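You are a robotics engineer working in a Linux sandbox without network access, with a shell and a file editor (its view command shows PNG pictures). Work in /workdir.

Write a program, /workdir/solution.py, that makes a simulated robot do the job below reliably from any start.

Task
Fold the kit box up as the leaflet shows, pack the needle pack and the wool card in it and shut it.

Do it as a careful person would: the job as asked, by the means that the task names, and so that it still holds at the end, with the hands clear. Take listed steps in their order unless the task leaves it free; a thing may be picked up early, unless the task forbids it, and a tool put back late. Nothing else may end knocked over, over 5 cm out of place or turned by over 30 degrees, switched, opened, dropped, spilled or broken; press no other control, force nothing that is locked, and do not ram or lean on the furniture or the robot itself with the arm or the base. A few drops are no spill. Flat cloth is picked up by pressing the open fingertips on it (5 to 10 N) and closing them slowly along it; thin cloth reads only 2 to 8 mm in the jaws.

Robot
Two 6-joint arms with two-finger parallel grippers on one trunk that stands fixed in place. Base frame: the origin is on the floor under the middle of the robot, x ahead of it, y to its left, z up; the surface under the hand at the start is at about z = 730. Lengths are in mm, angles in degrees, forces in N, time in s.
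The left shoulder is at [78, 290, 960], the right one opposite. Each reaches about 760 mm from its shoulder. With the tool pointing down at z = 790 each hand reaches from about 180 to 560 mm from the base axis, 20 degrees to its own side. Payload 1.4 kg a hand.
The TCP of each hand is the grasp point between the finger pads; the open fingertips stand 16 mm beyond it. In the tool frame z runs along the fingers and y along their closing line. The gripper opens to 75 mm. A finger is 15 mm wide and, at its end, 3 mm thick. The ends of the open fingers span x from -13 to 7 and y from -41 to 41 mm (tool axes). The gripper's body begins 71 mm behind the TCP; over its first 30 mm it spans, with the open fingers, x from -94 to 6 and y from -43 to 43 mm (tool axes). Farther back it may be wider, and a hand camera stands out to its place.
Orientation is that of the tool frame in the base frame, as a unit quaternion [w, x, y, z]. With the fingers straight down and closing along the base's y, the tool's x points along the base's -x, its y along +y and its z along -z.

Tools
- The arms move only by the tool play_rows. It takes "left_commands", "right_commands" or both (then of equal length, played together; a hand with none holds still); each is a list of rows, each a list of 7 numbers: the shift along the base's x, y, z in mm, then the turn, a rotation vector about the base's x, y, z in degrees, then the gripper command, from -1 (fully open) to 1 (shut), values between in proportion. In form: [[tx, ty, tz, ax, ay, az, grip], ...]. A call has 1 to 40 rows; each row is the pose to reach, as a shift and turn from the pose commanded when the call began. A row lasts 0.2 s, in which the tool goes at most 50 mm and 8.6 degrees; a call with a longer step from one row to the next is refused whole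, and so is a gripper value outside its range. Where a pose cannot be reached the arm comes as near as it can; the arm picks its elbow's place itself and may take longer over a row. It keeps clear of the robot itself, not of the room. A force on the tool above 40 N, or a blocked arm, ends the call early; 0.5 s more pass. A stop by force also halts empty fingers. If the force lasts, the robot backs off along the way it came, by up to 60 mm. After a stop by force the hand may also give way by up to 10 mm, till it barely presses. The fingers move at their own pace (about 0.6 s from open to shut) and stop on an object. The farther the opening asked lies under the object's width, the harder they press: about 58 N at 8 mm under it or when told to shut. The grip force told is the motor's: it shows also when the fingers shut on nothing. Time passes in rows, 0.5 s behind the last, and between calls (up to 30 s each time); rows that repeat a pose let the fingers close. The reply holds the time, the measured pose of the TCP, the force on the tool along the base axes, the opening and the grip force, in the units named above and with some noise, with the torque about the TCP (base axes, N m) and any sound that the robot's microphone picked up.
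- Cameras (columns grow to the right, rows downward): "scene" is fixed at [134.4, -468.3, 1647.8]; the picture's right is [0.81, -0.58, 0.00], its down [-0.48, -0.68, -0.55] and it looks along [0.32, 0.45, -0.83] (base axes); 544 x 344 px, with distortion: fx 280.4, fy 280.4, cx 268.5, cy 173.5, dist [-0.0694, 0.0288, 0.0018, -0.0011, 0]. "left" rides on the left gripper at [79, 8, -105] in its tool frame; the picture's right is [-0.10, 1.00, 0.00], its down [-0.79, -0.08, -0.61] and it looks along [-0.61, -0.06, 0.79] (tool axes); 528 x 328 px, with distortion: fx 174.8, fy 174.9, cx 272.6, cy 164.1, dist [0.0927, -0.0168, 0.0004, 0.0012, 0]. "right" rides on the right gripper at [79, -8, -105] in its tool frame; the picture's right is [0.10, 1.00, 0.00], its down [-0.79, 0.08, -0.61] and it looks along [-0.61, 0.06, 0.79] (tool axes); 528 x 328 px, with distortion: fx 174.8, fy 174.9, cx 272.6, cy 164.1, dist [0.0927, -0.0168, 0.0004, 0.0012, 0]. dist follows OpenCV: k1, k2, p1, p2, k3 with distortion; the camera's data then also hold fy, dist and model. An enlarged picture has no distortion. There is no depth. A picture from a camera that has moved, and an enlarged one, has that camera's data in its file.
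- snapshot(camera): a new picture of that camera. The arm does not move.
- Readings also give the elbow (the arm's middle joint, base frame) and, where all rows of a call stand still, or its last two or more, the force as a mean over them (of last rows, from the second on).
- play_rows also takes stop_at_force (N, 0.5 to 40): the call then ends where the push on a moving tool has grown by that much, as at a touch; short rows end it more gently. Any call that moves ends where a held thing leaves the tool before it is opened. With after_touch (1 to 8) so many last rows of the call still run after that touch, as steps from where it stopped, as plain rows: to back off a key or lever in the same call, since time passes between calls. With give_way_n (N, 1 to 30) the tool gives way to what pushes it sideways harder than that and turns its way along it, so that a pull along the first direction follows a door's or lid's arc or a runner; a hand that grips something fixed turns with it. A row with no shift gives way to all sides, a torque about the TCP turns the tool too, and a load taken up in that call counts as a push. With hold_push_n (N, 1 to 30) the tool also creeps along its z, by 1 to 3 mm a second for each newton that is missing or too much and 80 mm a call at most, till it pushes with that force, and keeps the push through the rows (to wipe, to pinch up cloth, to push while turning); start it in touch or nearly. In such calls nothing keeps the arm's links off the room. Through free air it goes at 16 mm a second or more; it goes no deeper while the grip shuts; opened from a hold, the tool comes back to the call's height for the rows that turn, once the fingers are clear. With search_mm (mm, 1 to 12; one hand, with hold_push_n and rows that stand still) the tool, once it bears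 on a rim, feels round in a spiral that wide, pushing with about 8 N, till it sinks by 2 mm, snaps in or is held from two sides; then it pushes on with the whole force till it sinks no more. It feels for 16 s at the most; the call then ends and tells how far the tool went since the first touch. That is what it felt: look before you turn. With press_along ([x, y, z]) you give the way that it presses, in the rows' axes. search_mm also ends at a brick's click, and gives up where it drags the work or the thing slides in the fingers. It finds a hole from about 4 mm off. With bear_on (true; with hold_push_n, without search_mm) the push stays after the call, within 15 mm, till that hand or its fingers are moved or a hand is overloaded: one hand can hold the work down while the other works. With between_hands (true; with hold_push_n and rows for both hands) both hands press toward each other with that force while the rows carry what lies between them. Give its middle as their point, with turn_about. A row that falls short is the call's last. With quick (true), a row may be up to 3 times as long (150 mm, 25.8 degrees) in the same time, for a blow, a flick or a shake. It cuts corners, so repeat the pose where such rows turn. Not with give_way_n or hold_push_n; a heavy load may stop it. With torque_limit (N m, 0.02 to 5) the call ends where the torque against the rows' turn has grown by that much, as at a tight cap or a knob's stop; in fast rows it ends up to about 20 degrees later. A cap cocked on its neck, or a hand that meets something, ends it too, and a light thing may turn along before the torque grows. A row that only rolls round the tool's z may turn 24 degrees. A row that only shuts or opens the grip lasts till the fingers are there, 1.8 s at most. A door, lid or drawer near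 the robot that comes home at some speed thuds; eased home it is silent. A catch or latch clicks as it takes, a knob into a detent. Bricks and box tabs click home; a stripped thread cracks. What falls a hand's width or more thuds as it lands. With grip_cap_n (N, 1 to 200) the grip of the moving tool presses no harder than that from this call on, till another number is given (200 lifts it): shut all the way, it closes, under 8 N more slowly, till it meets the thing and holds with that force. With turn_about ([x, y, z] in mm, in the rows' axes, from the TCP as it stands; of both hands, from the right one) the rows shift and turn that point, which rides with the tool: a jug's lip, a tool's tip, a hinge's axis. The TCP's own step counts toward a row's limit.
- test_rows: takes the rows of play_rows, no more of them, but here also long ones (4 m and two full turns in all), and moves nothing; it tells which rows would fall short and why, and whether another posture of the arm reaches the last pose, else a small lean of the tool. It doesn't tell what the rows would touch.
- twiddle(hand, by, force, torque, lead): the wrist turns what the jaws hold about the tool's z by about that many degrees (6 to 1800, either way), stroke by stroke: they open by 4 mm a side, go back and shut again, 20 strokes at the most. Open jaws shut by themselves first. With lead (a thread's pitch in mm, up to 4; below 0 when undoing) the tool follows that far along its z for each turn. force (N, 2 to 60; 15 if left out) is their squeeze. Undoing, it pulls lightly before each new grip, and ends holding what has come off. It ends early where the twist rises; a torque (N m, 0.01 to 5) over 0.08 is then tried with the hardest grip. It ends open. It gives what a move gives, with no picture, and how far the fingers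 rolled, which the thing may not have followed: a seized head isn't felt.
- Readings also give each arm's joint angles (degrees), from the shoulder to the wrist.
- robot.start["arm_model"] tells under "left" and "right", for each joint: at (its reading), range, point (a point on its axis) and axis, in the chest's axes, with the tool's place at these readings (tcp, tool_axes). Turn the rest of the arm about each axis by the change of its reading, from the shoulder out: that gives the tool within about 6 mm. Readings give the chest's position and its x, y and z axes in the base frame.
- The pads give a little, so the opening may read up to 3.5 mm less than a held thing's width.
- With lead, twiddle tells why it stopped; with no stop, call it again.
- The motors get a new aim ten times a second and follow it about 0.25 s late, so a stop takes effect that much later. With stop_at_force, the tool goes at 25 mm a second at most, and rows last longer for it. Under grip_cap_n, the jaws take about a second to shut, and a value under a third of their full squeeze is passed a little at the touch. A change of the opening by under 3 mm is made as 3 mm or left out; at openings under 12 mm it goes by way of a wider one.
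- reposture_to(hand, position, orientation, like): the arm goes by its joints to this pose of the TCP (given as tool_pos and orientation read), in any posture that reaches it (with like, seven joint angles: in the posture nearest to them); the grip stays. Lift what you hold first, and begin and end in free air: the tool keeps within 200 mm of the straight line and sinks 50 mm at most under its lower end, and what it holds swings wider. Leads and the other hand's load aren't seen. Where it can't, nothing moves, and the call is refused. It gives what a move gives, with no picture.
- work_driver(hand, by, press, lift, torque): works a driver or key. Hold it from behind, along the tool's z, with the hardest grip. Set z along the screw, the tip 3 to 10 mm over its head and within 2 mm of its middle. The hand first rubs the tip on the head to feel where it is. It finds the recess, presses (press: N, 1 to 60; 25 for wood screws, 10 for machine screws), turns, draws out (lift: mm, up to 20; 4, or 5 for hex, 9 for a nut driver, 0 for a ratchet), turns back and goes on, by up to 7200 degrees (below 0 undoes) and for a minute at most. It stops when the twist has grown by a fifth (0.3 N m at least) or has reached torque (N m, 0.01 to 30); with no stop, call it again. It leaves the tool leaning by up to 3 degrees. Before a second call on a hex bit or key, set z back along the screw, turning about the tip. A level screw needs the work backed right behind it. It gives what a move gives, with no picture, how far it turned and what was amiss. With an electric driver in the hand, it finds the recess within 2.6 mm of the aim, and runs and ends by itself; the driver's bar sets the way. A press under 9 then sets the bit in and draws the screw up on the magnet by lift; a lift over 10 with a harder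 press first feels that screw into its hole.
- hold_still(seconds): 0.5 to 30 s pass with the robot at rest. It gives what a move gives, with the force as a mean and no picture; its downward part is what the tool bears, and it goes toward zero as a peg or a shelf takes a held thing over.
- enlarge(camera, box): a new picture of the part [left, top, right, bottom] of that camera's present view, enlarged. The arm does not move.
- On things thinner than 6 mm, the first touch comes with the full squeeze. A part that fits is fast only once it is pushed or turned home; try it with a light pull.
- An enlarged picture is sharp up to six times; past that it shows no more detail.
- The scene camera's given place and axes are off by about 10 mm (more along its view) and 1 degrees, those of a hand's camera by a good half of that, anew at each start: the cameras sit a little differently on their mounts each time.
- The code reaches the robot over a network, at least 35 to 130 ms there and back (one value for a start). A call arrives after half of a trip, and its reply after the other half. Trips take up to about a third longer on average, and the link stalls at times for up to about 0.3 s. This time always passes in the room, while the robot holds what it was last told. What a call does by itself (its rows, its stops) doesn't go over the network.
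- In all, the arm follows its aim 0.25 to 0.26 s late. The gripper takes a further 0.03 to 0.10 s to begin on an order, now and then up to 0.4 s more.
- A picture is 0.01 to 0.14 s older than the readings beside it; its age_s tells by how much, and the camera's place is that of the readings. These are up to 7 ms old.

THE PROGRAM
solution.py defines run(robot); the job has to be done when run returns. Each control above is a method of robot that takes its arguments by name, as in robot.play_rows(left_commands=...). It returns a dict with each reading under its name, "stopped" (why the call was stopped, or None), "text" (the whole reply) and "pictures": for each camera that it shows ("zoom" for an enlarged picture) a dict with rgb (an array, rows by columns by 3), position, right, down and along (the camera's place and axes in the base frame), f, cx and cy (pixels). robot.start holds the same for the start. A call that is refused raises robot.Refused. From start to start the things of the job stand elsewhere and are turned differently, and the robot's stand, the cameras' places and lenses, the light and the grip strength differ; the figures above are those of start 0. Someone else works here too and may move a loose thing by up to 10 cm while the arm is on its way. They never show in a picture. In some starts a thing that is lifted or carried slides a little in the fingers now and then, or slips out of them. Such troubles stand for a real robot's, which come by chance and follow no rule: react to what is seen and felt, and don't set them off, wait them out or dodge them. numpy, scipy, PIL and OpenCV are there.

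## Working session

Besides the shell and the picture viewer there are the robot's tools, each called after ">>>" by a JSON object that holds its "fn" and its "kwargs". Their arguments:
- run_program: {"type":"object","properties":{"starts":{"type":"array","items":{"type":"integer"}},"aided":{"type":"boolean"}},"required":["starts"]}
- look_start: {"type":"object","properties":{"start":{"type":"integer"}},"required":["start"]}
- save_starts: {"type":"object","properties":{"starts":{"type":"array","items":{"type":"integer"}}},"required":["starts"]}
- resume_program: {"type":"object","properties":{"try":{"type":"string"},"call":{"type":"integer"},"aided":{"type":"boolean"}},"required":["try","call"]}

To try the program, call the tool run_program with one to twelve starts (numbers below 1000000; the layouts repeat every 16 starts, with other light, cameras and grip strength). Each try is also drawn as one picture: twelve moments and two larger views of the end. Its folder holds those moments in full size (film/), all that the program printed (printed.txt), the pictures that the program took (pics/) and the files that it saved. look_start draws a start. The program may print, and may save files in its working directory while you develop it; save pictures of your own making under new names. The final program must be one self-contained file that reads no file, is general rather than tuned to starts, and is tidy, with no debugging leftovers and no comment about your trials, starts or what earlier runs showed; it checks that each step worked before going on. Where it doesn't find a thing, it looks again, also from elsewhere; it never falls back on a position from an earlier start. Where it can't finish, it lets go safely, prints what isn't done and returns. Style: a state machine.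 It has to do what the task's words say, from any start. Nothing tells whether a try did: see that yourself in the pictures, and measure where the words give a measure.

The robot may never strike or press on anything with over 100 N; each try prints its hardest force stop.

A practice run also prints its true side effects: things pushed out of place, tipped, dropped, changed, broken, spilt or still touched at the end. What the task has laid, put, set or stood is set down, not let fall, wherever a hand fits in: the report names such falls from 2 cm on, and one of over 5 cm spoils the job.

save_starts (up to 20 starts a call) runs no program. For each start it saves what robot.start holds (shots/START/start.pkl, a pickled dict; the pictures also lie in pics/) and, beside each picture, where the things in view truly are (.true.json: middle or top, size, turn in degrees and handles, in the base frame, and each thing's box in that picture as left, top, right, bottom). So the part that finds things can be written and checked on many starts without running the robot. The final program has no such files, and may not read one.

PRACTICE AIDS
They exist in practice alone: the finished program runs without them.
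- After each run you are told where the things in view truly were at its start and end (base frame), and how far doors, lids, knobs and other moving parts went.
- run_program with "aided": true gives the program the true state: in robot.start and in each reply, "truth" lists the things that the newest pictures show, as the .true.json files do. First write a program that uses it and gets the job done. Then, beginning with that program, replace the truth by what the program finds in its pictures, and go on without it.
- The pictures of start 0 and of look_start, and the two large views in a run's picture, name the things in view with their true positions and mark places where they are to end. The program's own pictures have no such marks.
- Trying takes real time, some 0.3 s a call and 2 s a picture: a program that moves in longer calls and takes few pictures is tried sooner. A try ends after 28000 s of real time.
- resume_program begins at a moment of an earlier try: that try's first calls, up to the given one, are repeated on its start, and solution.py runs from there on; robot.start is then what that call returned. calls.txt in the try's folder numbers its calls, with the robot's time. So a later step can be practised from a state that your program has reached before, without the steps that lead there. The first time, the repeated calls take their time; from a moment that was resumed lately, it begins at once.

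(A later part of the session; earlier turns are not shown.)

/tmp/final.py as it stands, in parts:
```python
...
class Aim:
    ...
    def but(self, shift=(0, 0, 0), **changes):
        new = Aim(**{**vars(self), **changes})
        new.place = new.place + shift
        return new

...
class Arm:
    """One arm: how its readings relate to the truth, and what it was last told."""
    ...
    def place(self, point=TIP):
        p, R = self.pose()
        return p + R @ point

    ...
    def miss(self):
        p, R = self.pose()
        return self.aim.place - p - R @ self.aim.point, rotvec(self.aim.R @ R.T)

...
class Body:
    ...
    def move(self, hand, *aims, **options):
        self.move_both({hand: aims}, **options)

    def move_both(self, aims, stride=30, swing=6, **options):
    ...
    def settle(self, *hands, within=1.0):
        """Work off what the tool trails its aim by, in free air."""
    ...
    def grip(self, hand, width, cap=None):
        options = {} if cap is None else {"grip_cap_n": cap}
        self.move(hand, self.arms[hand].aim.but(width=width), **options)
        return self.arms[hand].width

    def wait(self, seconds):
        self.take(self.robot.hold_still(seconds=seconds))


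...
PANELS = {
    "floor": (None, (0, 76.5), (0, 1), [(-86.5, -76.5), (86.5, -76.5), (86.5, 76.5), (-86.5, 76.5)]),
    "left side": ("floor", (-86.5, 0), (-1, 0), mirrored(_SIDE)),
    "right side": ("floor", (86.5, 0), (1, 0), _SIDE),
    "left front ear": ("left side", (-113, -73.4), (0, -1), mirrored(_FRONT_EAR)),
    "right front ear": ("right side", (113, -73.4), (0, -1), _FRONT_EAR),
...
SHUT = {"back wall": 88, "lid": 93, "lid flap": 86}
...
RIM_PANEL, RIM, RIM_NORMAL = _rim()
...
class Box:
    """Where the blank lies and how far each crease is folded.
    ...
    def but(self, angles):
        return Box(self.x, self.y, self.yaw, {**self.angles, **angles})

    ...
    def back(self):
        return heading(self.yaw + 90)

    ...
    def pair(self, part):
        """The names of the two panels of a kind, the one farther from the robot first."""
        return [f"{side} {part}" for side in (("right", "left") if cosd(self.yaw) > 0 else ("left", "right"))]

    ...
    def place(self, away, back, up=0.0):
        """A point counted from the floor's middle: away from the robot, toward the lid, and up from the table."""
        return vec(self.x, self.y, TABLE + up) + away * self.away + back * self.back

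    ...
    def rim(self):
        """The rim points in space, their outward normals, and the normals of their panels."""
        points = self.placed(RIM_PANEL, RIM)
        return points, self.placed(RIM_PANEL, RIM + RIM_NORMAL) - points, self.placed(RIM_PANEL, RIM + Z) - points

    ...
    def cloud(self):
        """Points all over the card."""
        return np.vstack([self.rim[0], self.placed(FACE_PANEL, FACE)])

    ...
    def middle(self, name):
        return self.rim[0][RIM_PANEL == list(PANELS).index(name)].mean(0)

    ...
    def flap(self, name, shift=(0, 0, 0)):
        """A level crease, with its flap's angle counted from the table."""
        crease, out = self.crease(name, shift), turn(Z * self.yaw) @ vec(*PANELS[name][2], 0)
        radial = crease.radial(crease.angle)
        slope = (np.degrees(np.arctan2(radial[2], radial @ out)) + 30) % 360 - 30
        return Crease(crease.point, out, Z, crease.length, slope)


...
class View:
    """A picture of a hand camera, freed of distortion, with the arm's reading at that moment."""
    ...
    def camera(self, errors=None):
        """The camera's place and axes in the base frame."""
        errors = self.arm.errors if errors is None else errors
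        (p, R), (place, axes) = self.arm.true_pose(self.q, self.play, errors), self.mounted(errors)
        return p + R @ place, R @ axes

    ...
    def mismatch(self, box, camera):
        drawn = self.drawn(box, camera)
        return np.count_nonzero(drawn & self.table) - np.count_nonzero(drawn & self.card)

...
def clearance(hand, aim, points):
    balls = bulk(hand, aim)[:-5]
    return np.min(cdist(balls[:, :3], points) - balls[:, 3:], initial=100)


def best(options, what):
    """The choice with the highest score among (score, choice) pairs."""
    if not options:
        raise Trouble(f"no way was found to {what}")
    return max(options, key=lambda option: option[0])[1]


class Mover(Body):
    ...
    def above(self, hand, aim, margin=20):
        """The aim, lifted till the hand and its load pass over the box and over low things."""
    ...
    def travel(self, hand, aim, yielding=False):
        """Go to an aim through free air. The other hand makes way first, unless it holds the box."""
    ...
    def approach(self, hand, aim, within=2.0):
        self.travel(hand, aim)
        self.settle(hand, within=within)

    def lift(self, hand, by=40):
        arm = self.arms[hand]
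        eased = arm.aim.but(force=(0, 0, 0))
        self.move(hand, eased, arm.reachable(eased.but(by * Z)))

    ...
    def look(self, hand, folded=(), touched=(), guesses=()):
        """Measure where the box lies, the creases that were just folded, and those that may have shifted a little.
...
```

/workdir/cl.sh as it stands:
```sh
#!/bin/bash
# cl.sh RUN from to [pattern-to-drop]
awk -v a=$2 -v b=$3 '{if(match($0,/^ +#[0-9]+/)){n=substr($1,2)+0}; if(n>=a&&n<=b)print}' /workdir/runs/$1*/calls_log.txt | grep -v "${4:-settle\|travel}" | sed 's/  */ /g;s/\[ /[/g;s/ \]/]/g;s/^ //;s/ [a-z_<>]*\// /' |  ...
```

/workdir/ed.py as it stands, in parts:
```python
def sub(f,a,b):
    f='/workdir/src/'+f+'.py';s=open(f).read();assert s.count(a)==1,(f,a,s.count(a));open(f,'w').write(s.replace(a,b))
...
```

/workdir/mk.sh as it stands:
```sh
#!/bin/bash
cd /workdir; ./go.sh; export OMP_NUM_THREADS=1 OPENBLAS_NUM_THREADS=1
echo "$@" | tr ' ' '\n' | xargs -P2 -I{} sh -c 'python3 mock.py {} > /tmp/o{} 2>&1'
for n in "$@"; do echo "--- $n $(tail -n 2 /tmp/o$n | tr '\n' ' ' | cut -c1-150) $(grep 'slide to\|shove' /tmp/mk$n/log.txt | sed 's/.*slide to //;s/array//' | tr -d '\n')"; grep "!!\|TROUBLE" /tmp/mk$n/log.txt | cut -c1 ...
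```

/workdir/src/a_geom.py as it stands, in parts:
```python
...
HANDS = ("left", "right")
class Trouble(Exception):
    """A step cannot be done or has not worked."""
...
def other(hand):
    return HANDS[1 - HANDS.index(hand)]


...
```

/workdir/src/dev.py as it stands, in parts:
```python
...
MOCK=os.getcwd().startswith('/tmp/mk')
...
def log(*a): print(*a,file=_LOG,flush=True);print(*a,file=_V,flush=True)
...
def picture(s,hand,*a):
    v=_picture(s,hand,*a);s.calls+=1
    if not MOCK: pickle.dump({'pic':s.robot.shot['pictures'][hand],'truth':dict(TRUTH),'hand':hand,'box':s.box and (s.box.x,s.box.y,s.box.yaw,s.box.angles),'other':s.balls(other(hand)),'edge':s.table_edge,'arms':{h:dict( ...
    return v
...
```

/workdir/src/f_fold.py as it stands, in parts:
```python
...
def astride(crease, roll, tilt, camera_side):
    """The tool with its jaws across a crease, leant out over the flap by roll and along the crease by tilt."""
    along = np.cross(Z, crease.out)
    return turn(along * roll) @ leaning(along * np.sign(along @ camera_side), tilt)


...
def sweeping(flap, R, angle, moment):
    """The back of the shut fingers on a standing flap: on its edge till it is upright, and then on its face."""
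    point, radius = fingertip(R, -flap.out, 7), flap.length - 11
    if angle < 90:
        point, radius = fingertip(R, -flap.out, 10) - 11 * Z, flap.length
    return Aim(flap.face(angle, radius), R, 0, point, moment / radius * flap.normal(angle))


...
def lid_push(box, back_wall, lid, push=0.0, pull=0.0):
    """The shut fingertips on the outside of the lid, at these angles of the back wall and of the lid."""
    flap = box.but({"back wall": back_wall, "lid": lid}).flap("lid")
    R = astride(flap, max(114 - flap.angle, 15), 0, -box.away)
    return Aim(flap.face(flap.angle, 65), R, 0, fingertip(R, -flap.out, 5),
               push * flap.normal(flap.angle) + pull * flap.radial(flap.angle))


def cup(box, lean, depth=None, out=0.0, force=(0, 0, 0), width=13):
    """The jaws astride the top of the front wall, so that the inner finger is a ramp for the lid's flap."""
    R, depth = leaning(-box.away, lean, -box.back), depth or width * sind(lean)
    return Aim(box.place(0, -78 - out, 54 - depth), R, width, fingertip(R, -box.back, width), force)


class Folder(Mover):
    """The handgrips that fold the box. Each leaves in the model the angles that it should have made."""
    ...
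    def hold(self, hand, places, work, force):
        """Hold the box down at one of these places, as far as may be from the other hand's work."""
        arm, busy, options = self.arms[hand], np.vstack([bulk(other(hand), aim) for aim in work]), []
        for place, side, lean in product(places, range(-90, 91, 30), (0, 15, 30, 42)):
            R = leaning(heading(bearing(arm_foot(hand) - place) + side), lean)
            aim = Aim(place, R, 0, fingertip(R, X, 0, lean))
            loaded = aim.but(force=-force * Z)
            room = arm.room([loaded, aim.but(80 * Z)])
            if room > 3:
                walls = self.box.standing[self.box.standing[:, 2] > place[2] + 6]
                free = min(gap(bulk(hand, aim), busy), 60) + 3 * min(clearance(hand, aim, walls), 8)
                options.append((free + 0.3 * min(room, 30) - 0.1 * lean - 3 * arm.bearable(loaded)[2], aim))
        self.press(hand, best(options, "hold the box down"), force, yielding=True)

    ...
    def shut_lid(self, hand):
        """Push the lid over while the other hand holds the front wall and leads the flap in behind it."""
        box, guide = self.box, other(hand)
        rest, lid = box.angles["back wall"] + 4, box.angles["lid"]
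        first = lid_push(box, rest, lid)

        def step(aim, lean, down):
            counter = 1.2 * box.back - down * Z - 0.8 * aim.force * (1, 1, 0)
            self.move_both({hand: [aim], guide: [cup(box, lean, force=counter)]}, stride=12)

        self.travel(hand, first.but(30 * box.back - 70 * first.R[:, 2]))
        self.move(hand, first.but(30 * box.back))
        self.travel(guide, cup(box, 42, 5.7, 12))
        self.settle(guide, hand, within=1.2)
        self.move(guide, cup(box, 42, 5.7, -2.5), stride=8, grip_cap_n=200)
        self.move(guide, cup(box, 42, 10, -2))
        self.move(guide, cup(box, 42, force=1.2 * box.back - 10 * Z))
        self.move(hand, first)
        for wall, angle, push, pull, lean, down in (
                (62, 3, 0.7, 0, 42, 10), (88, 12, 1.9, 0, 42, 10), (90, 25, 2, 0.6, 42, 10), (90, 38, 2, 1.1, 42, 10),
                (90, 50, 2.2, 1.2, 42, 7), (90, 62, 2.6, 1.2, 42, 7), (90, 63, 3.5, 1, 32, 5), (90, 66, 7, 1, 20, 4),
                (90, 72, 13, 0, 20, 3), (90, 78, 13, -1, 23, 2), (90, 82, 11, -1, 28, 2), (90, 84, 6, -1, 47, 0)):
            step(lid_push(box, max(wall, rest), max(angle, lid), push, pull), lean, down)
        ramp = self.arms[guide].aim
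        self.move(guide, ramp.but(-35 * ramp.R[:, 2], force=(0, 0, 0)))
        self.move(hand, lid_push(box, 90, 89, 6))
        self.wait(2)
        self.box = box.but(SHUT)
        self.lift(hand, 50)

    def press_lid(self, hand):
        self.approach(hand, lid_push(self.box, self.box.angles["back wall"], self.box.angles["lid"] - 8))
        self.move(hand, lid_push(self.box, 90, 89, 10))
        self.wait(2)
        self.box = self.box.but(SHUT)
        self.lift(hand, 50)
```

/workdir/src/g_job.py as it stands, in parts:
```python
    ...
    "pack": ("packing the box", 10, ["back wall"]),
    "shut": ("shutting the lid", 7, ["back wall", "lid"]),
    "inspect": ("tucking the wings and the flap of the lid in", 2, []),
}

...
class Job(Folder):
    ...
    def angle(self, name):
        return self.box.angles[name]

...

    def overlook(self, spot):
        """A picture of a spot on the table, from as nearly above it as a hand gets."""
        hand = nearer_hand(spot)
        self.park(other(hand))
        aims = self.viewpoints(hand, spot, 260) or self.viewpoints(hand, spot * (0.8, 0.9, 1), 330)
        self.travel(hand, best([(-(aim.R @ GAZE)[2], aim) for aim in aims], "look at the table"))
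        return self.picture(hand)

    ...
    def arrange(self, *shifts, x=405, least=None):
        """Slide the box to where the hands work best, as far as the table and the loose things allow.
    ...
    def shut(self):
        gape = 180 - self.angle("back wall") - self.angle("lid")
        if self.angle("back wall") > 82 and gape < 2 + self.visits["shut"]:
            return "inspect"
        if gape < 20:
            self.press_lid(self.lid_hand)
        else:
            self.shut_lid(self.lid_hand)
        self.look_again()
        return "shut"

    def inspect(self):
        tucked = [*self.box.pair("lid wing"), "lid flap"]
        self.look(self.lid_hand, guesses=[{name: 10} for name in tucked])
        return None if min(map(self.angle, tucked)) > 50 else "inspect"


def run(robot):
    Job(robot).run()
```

View /workdir/v/a.png

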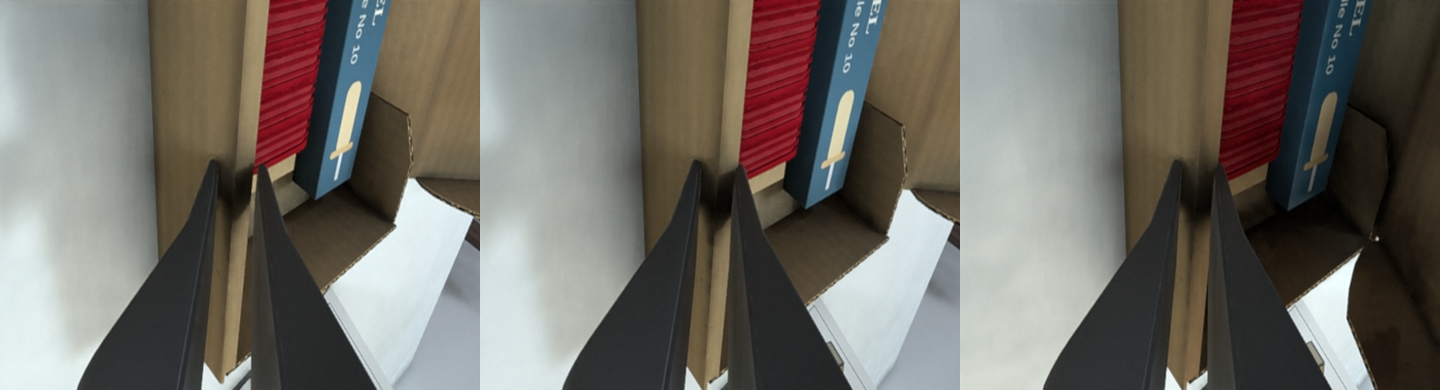

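```bash
cd /workdir; cp -r src src_v4; cat ed.py; python3 - <<'E'
from ed import *
sub('f_fold','''        """Push the lid over while the other hand holds the front wall and leads the flap in behind it."""
        box, guide = self.box, other(hand)
        rest, lid = box.angles["back wall"] + 4, box.angles["lid"]
        first = lid_push(box, rest, lid)

        def step(aim, lean, down):
            counter = 1.2 * box.back - down * Z - 0.8 * aim.force * (1, 1, 0)
            self.move_both({hand: [aim], guide: [cup(box, lean, force=counter)]}, stride=12)

        self.travel(hand, first.but(30 * box.back - 70 * first.R[:, 2]))
        self.move(hand, first.but(30 * box.back))
        self.travel(guide, cup(box, 42, 5.7, 12))
        self.settle(guide, hand, within=1.2)
        self.move(guide, cup(box, 42, 5.7, -2.5), stride=8, grip_cap_n=200)
        self.move(guide, cup(box, 42, 10, -2))
        self.move(guide, cup(box, 42, force=1.2 * box.back - 10 * Z))
        self.move(hand, first)
''','''        """Push the lid over while the other hand holds the front wall and leads the flap in behind it.

        Where that hand slips off the wall, or a wing lands on a side, the lid is let back.
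        """
        box, guide = self.box, other(hand)
        rest, lid = box.angles["back wall"] + 4, box.angles["lid"]
        way = [lid_push(box, rest, lid)]
        self.travel(hand, way[0].but(30 * box.back - 70 * way[0].R[:, 2]))
        self.move(hand, way[0].but(30 * box.back))
        self.travel(guide, self.above(guide, cup(box, 42, 5.7, 12)))
        self.grip(guide, 0, cap=200)   # jaws that were last opened, not closed, do not take the wall for a thing to grip
        self.grip(guide, 13)
        self.travel(guide, cup(box, 42, 5.7, 12))
        self.settle(guide, hand, within=1.2)
        self.move(guide, cup(box, 42, 5.7, -2.5), stride=8)
        self.move(guide, cup(box, 42, 10, -2))
        self.move(guide, cup(box, 42, force=1.2 * box.back - 10 * Z))
        self.move(hand, way[0])
''')
sub('f_fold','''            step(lid_push(box, max(wall, rest), max(angle, lid), push, pull), lean, down)
''','''            way.append(lid_push(box, max(wall, rest), max(angle, lid), push, pull))
            counter = 1.2 * box.back - down * Z - 0.8 * way[-1].force * (1, 1, 0)
            self.move_both({hand: way[-1:], guide: [cup(box, lean, force=counter)]}, stride=12)
            if angle < 63 and (self.arms[guide].miss()[0][2] > 11 or self.arms[hand].miss()[0][2] < -12):
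                self.move(hand, *[aim.but(force=(0, 0, 0)) for aim in way[::-1]], stride=20)
                raise Trouble("the lid does not go in")
''')
sub('f_fold','''            if room > 3:
                options.append((min(room, 25) - 0.1 * lean, (hand, before, way)))
''','''            if room > 3:
                space = clearance(hand, way[0], self.box.rim[0][RIM_PANEL >= list(PANELS).index("lid")])
                options.append((min(room, 25) - 0.1 * lean + 3 * min(space, 5), (hand, before, way)))
''')
sub('f_fold','''        self.move(hand, lid_push(self.box, 90, 89, 10))
        self.wait(2)
        self.box = self.box.but(SHUT)
        self.lift(hand, 50)
''','''        self.move(hand, lid_push(self.box, 90, 89, 10))
        self.wait(2)
        self.box = self.box.but(SHUT)
        self.lift(hand, 50)

    def push_box(self, by):
        """Push the shut box away from the robot, with the back of the fingers on its near side."""
        box, options = self.box, []
        side = box.flap(box.pair("side")[1])
        for hand, facing, tilt in product(HANDS, (1, -1), (0, 12, 24)):
            touching = sweeping(side, astride(side, 0, tilt, facing * box.back), 90, 0)
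            way = [touching.but(shift * box.away) for shift in (-20, by, by - 15)]
            room = self.arms[hand].room([way[0].but(50 * Z), *way])
            if room > 3:
                options.append((min(room, 20) - 0.3 * tilt, (hand, way)))
        hand, way = best(options, "push the box")
        self.approach(hand, way[0], within=3)
        self.move(hand, *way[1:], stride=8)
        self.box = Box(*box.place(by, 0)[:2], box.yaw, box.angles)
        self.lift(hand)
''')
sub('g_job','''    "shut": ("shutting the lid", 7, ["back wall", "lid"]),
    "inspect": ("tucking the wings and the flap of the lid in", 2, []),
''','''    "shut": ("shutting the lid", 12, ["back wall", "lid"]),
    "inspect": ("tucking the wings and the flap of the lid in", 2, []),
    "leave_edge": ("pushing the box clear of the table's edge", 4, ["lid"]),
''')
sub('g_job','''        if self.angle("back wall") > 82 and gape < 2 + self.visits["shut"]:
            return "inspect"
        if gape < 20:
            self.press_lid(self.lid_hand)
        else:
''','''        if self.angle("back wall") > 82 and gape < min(2 + self.visits["shut"], 8):
            return "inspect"
        if gape < 20:
            self.press_lid(self.lid_hand)
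        elif self.visits["shut"] % 3 != 2 or not self.arrange(-30):
''')
sub('g_job','''    def inspect(self):
        tucked = [*self.box.pair("lid wing"), "lid flap"]
        self.look(self.lid_hand, guesses=[{name: 10} for name in tucked])
        return None if min(map(self.angle, tucked)) > 50 else "inspect"
''','''    def inspect(self):
        """No card may show where a wing or the flap would lie if it had stayed outside."""
        for name in (*self.box.pair("lid wing"), "lid flap"):
            outside = self.box.but({name: 10})
            view = self.overlook(outside.middle(name), self.table_edge)
            if view.mismatch(self.box, view.camera()) - view.mismatch(outside, view.camera()) > 500:
                self.look(self.lid_hand)
                return "inspect"
        return "leave_edge"

    def leave_edge(self):
        overhang = self.table_edge - self.box.cloud[:, 0].min()
        if overhang < 12:
            return None
        self.push_box(overhang + 15)
        self.look(self.lid_hand)
        return "leave_edge"
''')
sub('g_job','''    def overlook(self, spot):''','''    def overlook(self, spot, table_edge=-np.inf):''')
sub('g_job','''"look at the table"))
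        return self.picture(hand)''','''"look at the table"))
        return self.picture(hand, table_edge)''')
E
cat >> src/dev.py <<'E'
_mm=View.mismatch
def mm(s,b,c):
    r=_mm(s,b,c)
    if JOB.state=='inspect' and _sys._getframe(1).f_code.co_name=='inspect': log('  mismatch',r)
    return r
View.mismatch=mm
E
./mk.sh 8 2; grep -a "mismatch\|== leave\|END" /tmp/mk8/log.txt; awk 'length>120' src/[a-g]_*.py
```

```text
def sub(f,a,b):
    f='/workdir/src/'+f+'.py';s=open(f).read();assert s.count(a)==1,(f,a,s.count(a));open(f,'w').write(s.replace(a,b))
def between(f,a,b,new):
    f='/workdir/src/'+f+'.py';s=open(f).read();assert s.count(a)==1,(f,a,s.count(a));i=s.index(a);j=s.index(b,i+1);open(f,'w').write(s[:i]+new+s[j:])
--- 8 Not done: shutting the lid, tucking the wings and the flap of the lid in, pushing the box clear of the table's edge mock ok 1199 calls  (390,120,177)(475,80,177)(412,-50,177)(412,50,177)
  TROUBLE Trouble('the lid does not go in') ['shut:2154', 'w:2225', 'shut_lid:1670']
--- 2 Not done: shutting the lid, tucking the wings and the flap of the lid in, pushing the box clear of the table's edge mock ok 1143 calls    shove wool card ('left', ([  0., 100.,   0.]))(390,-120,3)(375,-10,3)(405,-50,3)
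  TROUBLE Trouble('the lid does not go in') ['shut:2154', 'w:2225', 'shut_lid:1670']
END shut #1358 t=1988.3000000000163 real=92 
        self.grip(guide, 0, cap=200)   # jaws that were last opened, not closed, do not take the wall for a thing to grip
```

```bash
cd /workdir; python3 - <<'E'
from ed import *
sub('g_job','self.visits["shut"] % 3 != 2 or not','self.visits["shut"] == 1 or not')
sub('f_fold','''        self.grip(guide, 0, cap=200)   # jaws that were last opened, not closed, do not take the wall for a thing to grip
        self.grip(guide, 13)
''','''        for width in (0, 13):   # jaws that have last opened do not squeeze what they touch
            self.grip(guide, width, cap=200)
''')
E
cat >> src/dev.py <<'E'
if MOCK:
    _sl=Folder.shut_lid;_miss=Arm.miss
    def sl(s,h):
        Arm.miss=lambda a:(np.zeros(3),np.zeros(3))
        try: _sl(s,h)
        finally: Arm.miss=_miss
    Folder.shut_lid=sl
E
./mk.sh 8 2; grep -a "mismatch\|== leave\|END" /tmp/mk8/log.txt; awk 'length>120' src/[a-g]_*.py; grep -a "^STATE" runs/104_start120/calls_log.txt | tail -n 5
```

```text
--- 8 The box is folded, packed and shut. mock ok 937 calls  (390,120,177)(475,80,177)(412,-50,177)(412,50,177)
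--- 2 The box is folded, packed and shut. mock ok 886 calls    shove wool card ('left', ([  0., 100.,   0.]))(390,-120,3)(375,-10,3)(405,-50,3)
  mismatch -11067
  mismatch -9333
  mismatch -12208
  mismatch -12208
  mismatch -9226
  mismatch -7202
== leave_edge #1078 t=1561.700000000011 real=65 
END None #1080 t=1569.3000000000109 real=65 
STATE pack 1137 2201.8
STATE shut 1137 2201.8
STATE shut 1175 2266.7
STATE inspect 1175 2266.7
STATE inspect 1183 2286.4
```

>>> {"fn": "resume_program", "kwargs": {"try": "104_start114", "call": 1151, "aided": true}}

```text
start 114: the program ran to its end; ended at 2395 s after 48 calls; force stops 0; side effects: none; picture: runs/106_start114/film.png
truly, at the start (base frame, mm): kit box middle [402.0, -105.0, 731.0], turned 17.0 degrees; needle pack middle [501.0, -377.0, 740.0], turned -116.0 degrees; kit box inside top [402.0, -104.0, 733.0], turned 17.0 degrees; wool card middle [514.0, 271.0, 739.0], turned -162.0 degrees; kit box lid middle [343.0, 85.0, 731.0], turned to 0.0 degrees (shut 90.0, open 0.0); kit box lid flap middle [315.0, 173.0, 731.0], turned to 0.0 degrees (shut 90.0, open 0.0); kit box left lid wing middle [245.0, 57.0, 731.0], turned to 0.0 degrees (shut 90.0, open 0.0); kit box back wall middle [372.0, -8.0, 731.0], turned to -0.0 degrees (shut 90.0, open 0.0); kit box right lid wing middle [438.0, 118.0, 731.0], turned to 0.0 degrees (shut 90.0, open 0.0); kit box left back ear middle [265.0, -42.0, 731.0], turned to 0.0 degrees (shut 90.0, open 0.0); kit box right back ear middle [479.0, 25.0, 731.0], turned to 0.0 degrees (shut 90.0, open 0.0); kit box left side middle [295.0, -139.0, 731.0], turned to -0.0 degrees (shut 90.0, open 0.0); thread reel middle [527.0, -640.0, 751.0],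 turned -90.0 degrees; kit box right side middle [509.0, -72.0, 731.0], turned to -0.0 degrees (shut 90.0, open 0.0); kit box front wall middle [433.0, -203.0, 731.0], turned to -0.0 degrees (shut 90.0, open 0.0); kit box left front ear middle [326.0, -237.0, 731.0], turned to -0.0 degrees (shut 90.0, open 0.0)
truly, at the end (base frame, mm): thread reel middle [527.0, -640.0, 751.0], turned -90.0 degrees
truly, parts that move: kit box lid turns from 90 (shut) to 0 (open) degrees: 0 at the start, -0.4 to 94.9 on the way, 94.8 at the end; kit box lid flap turns from 90 (shut) to 0 (open) degrees: 0 at the start, 0 to 84.9 on the way, 84.9 at the end; kit box left lid wing turns from 90 (shut) to 0 (open) degrees: 0 at the start, 0 to 97 on the way, 96.3 at the end; kit box back wall turns from 90 (shut) to 0 (open) degrees: -0 at the start, -0 to 90.6 on the way, 87.7 at the end; kit box right lid wing turns from 90 (shut) to 0 (open) degrees: 0 at the start, 0 to 89.7 on the way, 89.7 at the end; kit box left back ear turns from 90 (shut) to 0 (open) degrees: 0 at the start, 0 to 92.4 on the way, 89.6 at the end; kit box right back ear turns from 90 (shut) to 0 (open) degrees: 0 at the start, 0 to 91.9 on the way, 89.6 at the end; kit box left side turns from 90 (shut) to 0 (open) degrees: -0 at the start, -0 to 89.7 on the way, 89.7 at the end
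The box is folded, packed and shut.
```

```bash
cd /workdir; ./cl.sh 106_start114 1151 1200 | cut -c1-200 | head -n 14; tail -n 14 runs/106_start114/log.txt | cut -c1-200; grep -a "mismatch\|== leave\|END\|see" /tmp/mk8/log.txt | tail -n 12
```

```text
#1154 shut_lid:1651 l[-0. 190.5 80.3] m[0. 1.7 -0.6] w0.0 g20 F1 L2 r[7.9 -49.7 120.3] m[1.1 0.6 2.] w75.1 g0 F1 L5 | [402, -34] 4.0 t0 bw=39 wt=90
#1156 shut_lid:1654 l[-0.6 189.8 80.4] m[0.6 2.4 -0.7] w0.0 g20 F3 L3 r[-1. -89.5 66.7] m[1. -0.5 1.9] w0.0 g36 F0 L4 | [402, -34] 4.0 t0 bw=39 wt=90
#1157 shut_lid:1654 l[-0.7 189.8 80.4] m[0.7 2.4 -0.7] w0.0 g20 F1 L3 r[-1.1 -89.5 66.7] m[1.1 -0.5 1.9] w12.9 g0 F1 L4 | [402, -34] 4.0 t0 bw=39 wt=90
#1163 shut_lid:1657 l[1. 192.6 82.9] m[-1. -0.4 -3.2] w0.0 g20 F0 L3 r[0.3 -77.5 47.9] m[-0.3 2. 0.4] w12.9 g0 F2 L4 | [402, -34] 4.0 t0 bw=39 wt=90
#1164 shut_lid:1658 l[1.1 192.6 82.9] m[-1.1 -0.4 -3.2] w0.0 g20 F1 L3 r[-0.9 -77.2 44.6] m[0.9 1.2 -0.6] w12.9 g0 F1 L6 | [402, -34] 4.0 t0 bw=39 wt=90
#1165 shut_lid:1659 l[1.1 192.6 82.9] m[-1.1 -0.4 -3.2] w0.0 g20 F0 L3 r[-1.4 -78.7 40.8] m[1.4 0.7 4.5] w13.7 g3 F9 L36 | [402, -35] 4.0 t0 bw=39 wt=90
#1166 shut_lid:1660 l[1.7 163.9 80.2] m[-1.7 -1.8 -0.4] w0.0 g20 F1 L2 r[-1.3 -78.7 40.8] m[1.3 0.7 4.5] w13.7 g4 F8 L36 | [402, -35] 4.0 t0 bw=43 wt=90
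#1167 shut_lid:1667 l[0.1 130.8 106.7] m[-0.1 -1.5 -1.9] w0.0 g20 F1 L6 r[-0.9 -78.9 41.] m[0.9 0.9 4.3] w13.7 g3 F7 L35 | [402, -35] 4.0 t0 bw=63 wt=90
#1168 shut_lid:1667 l[-0.6 68.9 119.8] m[0.6 -0.4 -3.] w0.0 g20 F5 L5 r[-1.4 -77.8 40.9] m[1.4 -0.2 4.4] w13.7 g3 F10 L33 | [402, -35] 4.0 t0 bw=90 l=6 wt=90
#1169 shut_lid:1667 l[-1. 54.4 117.2] m[1. -4. -5.2] w0.0 g20 F4 L10 r[-1.4 -77.7 40.9] m[1.4 -0.3 4.4] w13.7 g3 F8 L32 | [402, -35] 4.0 t0 bw=91 l=18 wt=90
#1170 shut_lid:1667 l[-0.2 39.7 109.7] m[0.2 -2.1 -5.1] w0.0 g19 F3 L11 r[-1.4 -77.5 40.9] m[1.4 -0.5 4.4] w13.7 g3 F10 L32 | [402, -35] 4.0 t0 bw=91 l=32 wt=90
#1171 shut_lid:1667 l[-0.3 28.3 100.1] m[0.3 -0.7 -4.7] w0.0 g20 F5 L10 r[-1.6 -76.6 41.8] m[1.6 -1.4 3.5] w13.7 g4 F5 L20 | [402, -35] 4.0 t0 bw=91 l=45 wt=90
#1172 shut_lid:1667 l[-0.2 19. 88.6] m[0.2 0.8 -4.3] w0.0 g20 F4 L10 r[-1.6 -76.6 41.8] m[1.6 -1.4 3.5] w13.7 g3 F6 L20 | [402, -35] 4.0 t0 bw=91 l=58 wt=90
#1173 shut_lid:1667 l[-0.2 17.4 85.8] m[0.2 1.9 -2.5] w0.0 g20 F5 L11 r[-1.3 -76.4 42.7] m[1.3 -1.6 4.4] w13.3 g1 F4 L5 | [402, -35] 4.0 t0 bw=90 l=61 wt=90
resumed /workdir/runs/104_start114/st_2311.1.pkl
== shut #1151 t=2311.1 real=0 [402, -34] 4.0 t0 bw=39 fw=89 iw=89 lbe=92 llw=97 ls=90 rbe=92 rs=89 wt=90
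  shut_lid #1151-1183
  see r (400,-22,4) err[-2.   7.7 -0.2] bw=88/88 l=92/95 q0.99/352/2
== inspect #1191 t=2375.6 real=31 [402, -30] 4.0 t0 bw=88 fw=89 iw=89 lbe=90 llw=96 ls=90 l=95 lf=85 rbe=90 rs=90 wt=90
  mismatch -22165
  mismatch -20582
  mismatch -9712
  mismatch -7782
  mismatch -11244
  mismatch -9272
== leave_edge #1198 t=2390.2 real=38 [402, -30] 4.0 t0 bw=88 fw=89 iw=89 lbe=90 llw=96 ls=90 l=95 lf=85 rbe=90 rlw=90 rs=90 wt=90
END None #1199 t=2394.6 real=39 [402, -30] 4.0 t0 bw=88 fw=89 iw=89 lbe=90 llw=96 ls=90 l=95 lf=85 rbe=90 rlw=90 rs=90 wt=90 ([398.0, -48.0, 742.0], -177.0) ([398.0, 7.0, 743.0], 2.0)
  see r (412,30,177)  llw=91 rlw=89 lf=73 l=0 q1.00/546/3
  see r (413,30,177)  q0.97/139/1
  see l (414,31,177)  q1.00/142/1
  see l (414,31,177)  bw=88 l=92 q1.00/387/2
  mismatch -11067
  mismatch -9333
  mismatch -12208
  mismatch -12208
  mismatch -9226
  mismatch -7202
== leave_edge #1078 t=1561.700000000011 real=65 
END None #1080 t=1569.3000000000109 real=65 
```

>>> {"fn": "resume_program", "kwargs": {"try": "104_start120", "call": 1137, "aided": true}}

```text
start 120: the program ran to its end; ended at 2317 s after 60 calls; force stops 0; side effects: none; picture: runs/107_start120/film.png
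truly, at the start (base frame, mm): kit box middle [512.0, 70.0, 731.0], turned -173.0 degrees; needle pack middle [659.0, -326.0, 740.0], turned 150.0 degrees; kit box inside top [512.0, 68.0, 733.0], turned -173.0 degrees; wool card middle [578.0, 352.0, 739.0], turned -74.0 degrees; thread reel middle [677.0, -540.0, 751.0], turned -90.0 degrees; kit box lid flap middle [545.0, -220.0, 731.0], turned to 0.0 degrees (shut 90.0, open 0.0); kit box right lid wing middle [434.0, -143.0, 731.0], turned to 0.0 degrees (shut 90.0, open 0.0); yellow t-shirt middle [565.0, -810.0, 732.0], its own corners (two of the hem, then the upper outer ends) [[383.0, -945.0, 732.0], [383.0, -676.0, 735.0], [653.0, -601.0, 733.0], [653.0, -1019.0, 733.0]], the middle of its top edge [726.0, -810.0, 732.0], 100% lying open; kit box inner wall middle [493.0, 228.0, 731.0], turned to -0.0 degrees (shut 90.0, open 0.0)
truly, at the end (base frame, mm): kit box inside top [454.0, 40.0, 733.0], turned 176.0 degrees
truly, parts that move: kit box lid flap turns from 90 (shut) to 0 (open) degrees: 0 at the start, -8.6 to 122.7 on the way, 84.8 at the end; kit box right lid wing turns from 90 (shut) to 0 (open) degrees: 0 at the start, 0 to 166.5 on the way, 96.1 at the end; kit box inner wall turns from 90 (shut) to 0 (open) degrees: -0 at the start, -0 to 107.9 on the way, 84.9 at the end; kit box right front ear turns from 90 (shut) to 0 (open) degrees: -0 at the start, -48.4 to 157.2 on the way, 89.6 at the end; kit box right side turns from 90 (shut) to 0 (open) degrees: -0 at the start, -0 to 154.9 on the way, 89.8 at the end; kit box wall top turns from 90 (shut) to 0 (open) degrees: -0 at the start, -0.7 to 97.8 on the way, 94.3 at the end; kit box front wall turns from 90 (shut) to 0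 (open) degrees: -0 at the start, -3.8 to 90.6 on the way, 89.5 at the end; kit box right back ear turns from 90 (shut) to 0 (open) degrees: 0 at the start, -48.8 to 161.3 on the way, 89.5 at the end
The box is folded, packed and shut.
```

View /workdir/runs/107_start120/film.png

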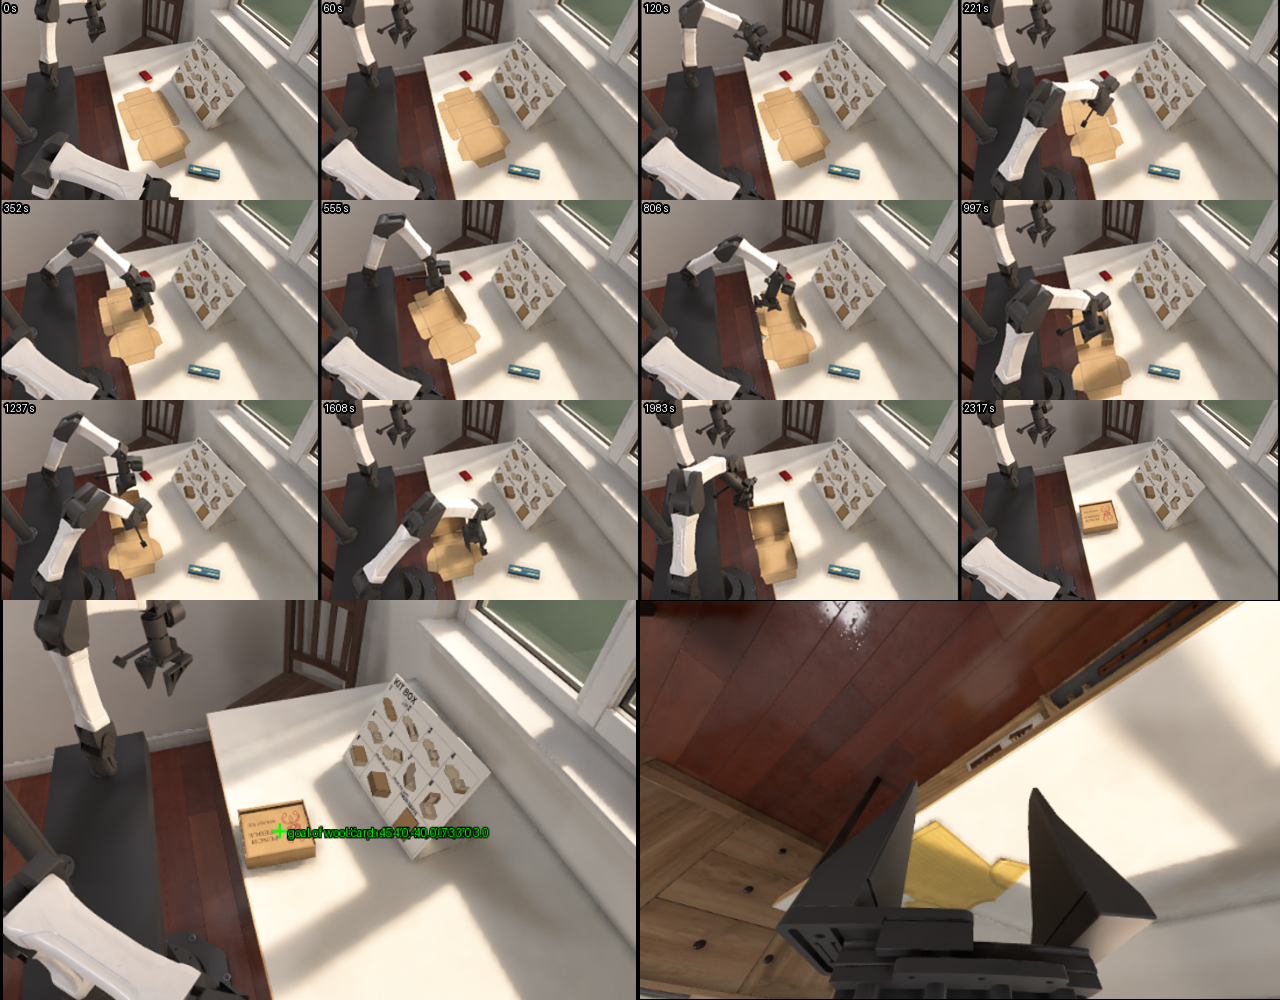

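```bash
cd /workdir; tail -n 14 runs/107_start120/log.txt | cut -c1-260; ./cl.sh 107_start120 1180 1200 | cut -c1-200; grep -a -n "TROUBLE\|body\|NOTE" runs/104_start115/log.txt runs/104_start116/log.txt | cut -c1-250 | head -n 30
```

```text
resumed /workdir/runs/104_start120/st_2201.8.pkl
== shut #1137 t=2201.8 real=791 [400, 38] 177.0 t0 bw=36 fw=90 iw=87 lbe=93 lfe=90 ls=90 rbe=92 rfe=90 rlw=97 rs=90 wt=92
  shut_lid #1137-1170
  see l (405,39,175) err[12.6 -8.2 -0.6] bw=89/88 l=91/95 q0.98/337/2
== inspect #1178 t=2270.8 real=823 [392, 47] 176.0 t0 bw=88 fw=90 iw=85 lbe=90 lfe=90 llw=88 ls=90 l=95 lf=85 rbe=90 rfe=90 rlw=96 rs=90 wt=94
  mismatch -13745
  mismatch -12000
  mismatch -6599
  mismatch -6599
  mismatch -6588
  mismatch -4991
== leave_edge #1185 t=2286.6 real=829 [392, 47] 176.0 t0 bw=88 fw=90 iw=85 lbe=90 lfe=90 llw=88 ls=90 l=95 lf=85 rbe=90 rfe=90 rlw=96 rs=90 wt=94
  see r (468,36,175) err[13.7 -5.6 -0.9] q0.85/181/1
END None #1197 t=2316.7 real=840 [454, 42] 176.0 t0 bw=88 fw=90 iw=85 lbe=90 lfe=90 llw=88 ls=90 l=95 lf=85 rbe=90 rfe=90 rlw=96 rs=90 wt=94 ([454.0, 60.0, 742.0], -5.0) ([449.0, 4.0, 743.0], 176.0)
mismatch -13745
mismatch -12000
mismatch -6599
mismatch -6599
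mismatch -6588
mismatch -4991
== leave_edge #1185 t=2286.6 real=829 [392, 47] 176.0 t0 bw=88 fw=90 iw=85 lbe=90 lfe=90 llw=88 ls=90 l=95 lf=85 rbe=90 rfe=90 rlw=96 rs=90 wt=94
STATE leave_edge 1185 2286.6
#1187 push_box:1697 l[37.1 2.7 39.3] m[-2.5 -2.7 2.2] w0.0 g37 F0 L4 | [454, 42] 176.0 t0 l=95 wt=94
#1188 lift:1098 l[103.1 3.9 81.7] m[-0.1 -3.9 -0.2] w0.0 g36 F1 L6 | [454, 42] 176.0 t0 l=95 wt=94
see r (468,36,175) err[13.7 -5.6 -0.9] q0.85/181/1
STATE leave_edge 1193 2309.1
#1194 let_go:1103 r[52.1 54.9 96.4] m[-0.2 0.2 -0.3] w74.9 g0 F1 L0 | [454, 42] 176.0 t0 bw=88 l=95 wt=94
#1195 let_go:1104 r[72.5 78.7 134.] m[3. -0.1 -0.6] w74.9 g0 F2 L6 | [454, 42] 176.0 t0 bw=88 l=95 wt=94
END None #1197 t=2316.7 real=840 [454, 42] 176.0 t0 bw=88 fw=90 iw=85 lbe=90 lfe=90 llw=88 ls=90 l=95 lf=85 rbe=90 rfe=90 rlw=96 rs=90 wt=94 ([454.0, 60.0, 742.0], -5.0) ([449.0, 4.0, 743.0], 176.0)
runs/104_start115/log.txt:11:  NOTE arrange/slide:1360  left hand out of reach, approached as far as the arm can: row 11 (row 11: the arm would meet the robot's body;
runs/104_start115/log.txt:17:  NOTE stroke/roll_over:1401 row 1 (left hand): the force on the tool passed its limit at 40 N (the readings are from after the stop); the commanded pose is now the measured one
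runs/104_start115/log.txt:18:  TROUBLE Trouble('the robot stopped a move') ['sides:1937', 'stroke:1415', 'roll_over:1401', 'move:365', 'move_both:374', 'play:410']
runs/104_start115/log.txt:23:  NOTE stroke/roll_over:1401 row 6 (left hand): the arm was blocked (hand on something o
runs/104_start115/log.txt:24:  TROUBLE Trouble('the robot stopped a move') ['sides:1937', 'stroke:1415', 'roll_over:1401', 'move:365', 'move_both:374', 'play:410']
runs/104_start115/log.txt:34:  NOTE arrange/slide:1360 row 10 (left hand): the force on the tool passed its limit at 40 N (the readings are from after the stop); the commanded pose is now the measured one
runs/104_start115/log.txt:35:  TROUBLE Trouble('the robot stopped a move') ['sides:1934', 'arrange_for:1927', 'arrange:1917', 'w:2188', 'slide:1360', 'move_both:374', 'play:410']
runs/104_start115/log.txt:37:  NOTE arrange/slide:1369 row 1 (left hand): the force on the tool passed its limit at 40 N (the readings are from after the stop); the commanded pose is now the measured one
runs/104_start115/log.txt:38:  TROUBLE Trouble('the robot stopped a move') ['sides:1934', 'arrange_for:1927', 'arrange:1917', 'w:2188', 'slide:1369', 'move_both:374', 'play:410']
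runs/104_start115/log.txt:74:  NOTE inner_wall/lock_front:1589  heard: click, click
runs/104_start115/log.txt:96:  NOTE stroke/roll_over:1401 row 6 (right hand): the arm was blocked (hand on something 
runs/104_start115/log.txt:97:  TROUBLE Trouble('the robot stopped a move') ['lid_creases:2034', 'stroke:1415', 'roll_over:1401', 'move:365', 'move_both:374', 'play:410']
runs/104_start116/log.txt:39:  NOTE stroke/roll_over:1406 row 2 (left hand): the force on the tool passed its limit at 46 N (the readings are from after the stop); the commanded pose is now the measured one
runs/104_start116/log.txt:40:  TROUBLE Trouble('the robot stopped a move') ['sides:1937', 'stroke:1415', 'roll_over:1406', 'move:365', 'move_both:374', 'play:410']
runs/104_start116/log.txt:70:  NOTE inner_wall/lock_front:1589  heard: click, click
runs/104_start116/log.txt:90:  NOTE stroke/roll_over:1401 row 6 (left hand): the arm was blocked (hand on something o
runs/104_start116/log.txt:91:  TROUBLE Trouble('the robot stopped a move') ['lid_creases:2034', 'stroke:1415', 'roll_over:1401', 'move:365', 'move_both:374', 'play:410']
runs/104_start116/log.txt:98:  NOTE stroke/roll_over:1403 row 1 (left hand): the arm was blocked; the commanded pose 
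runs/104_start116/log.txt:99:  TROUBLE Trouble('the robot stopped a move') ['lid_creases:2034', 'stroke:1415', 'roll_over:1403', 'move:365', 'move_both:374', 'play:410']
```

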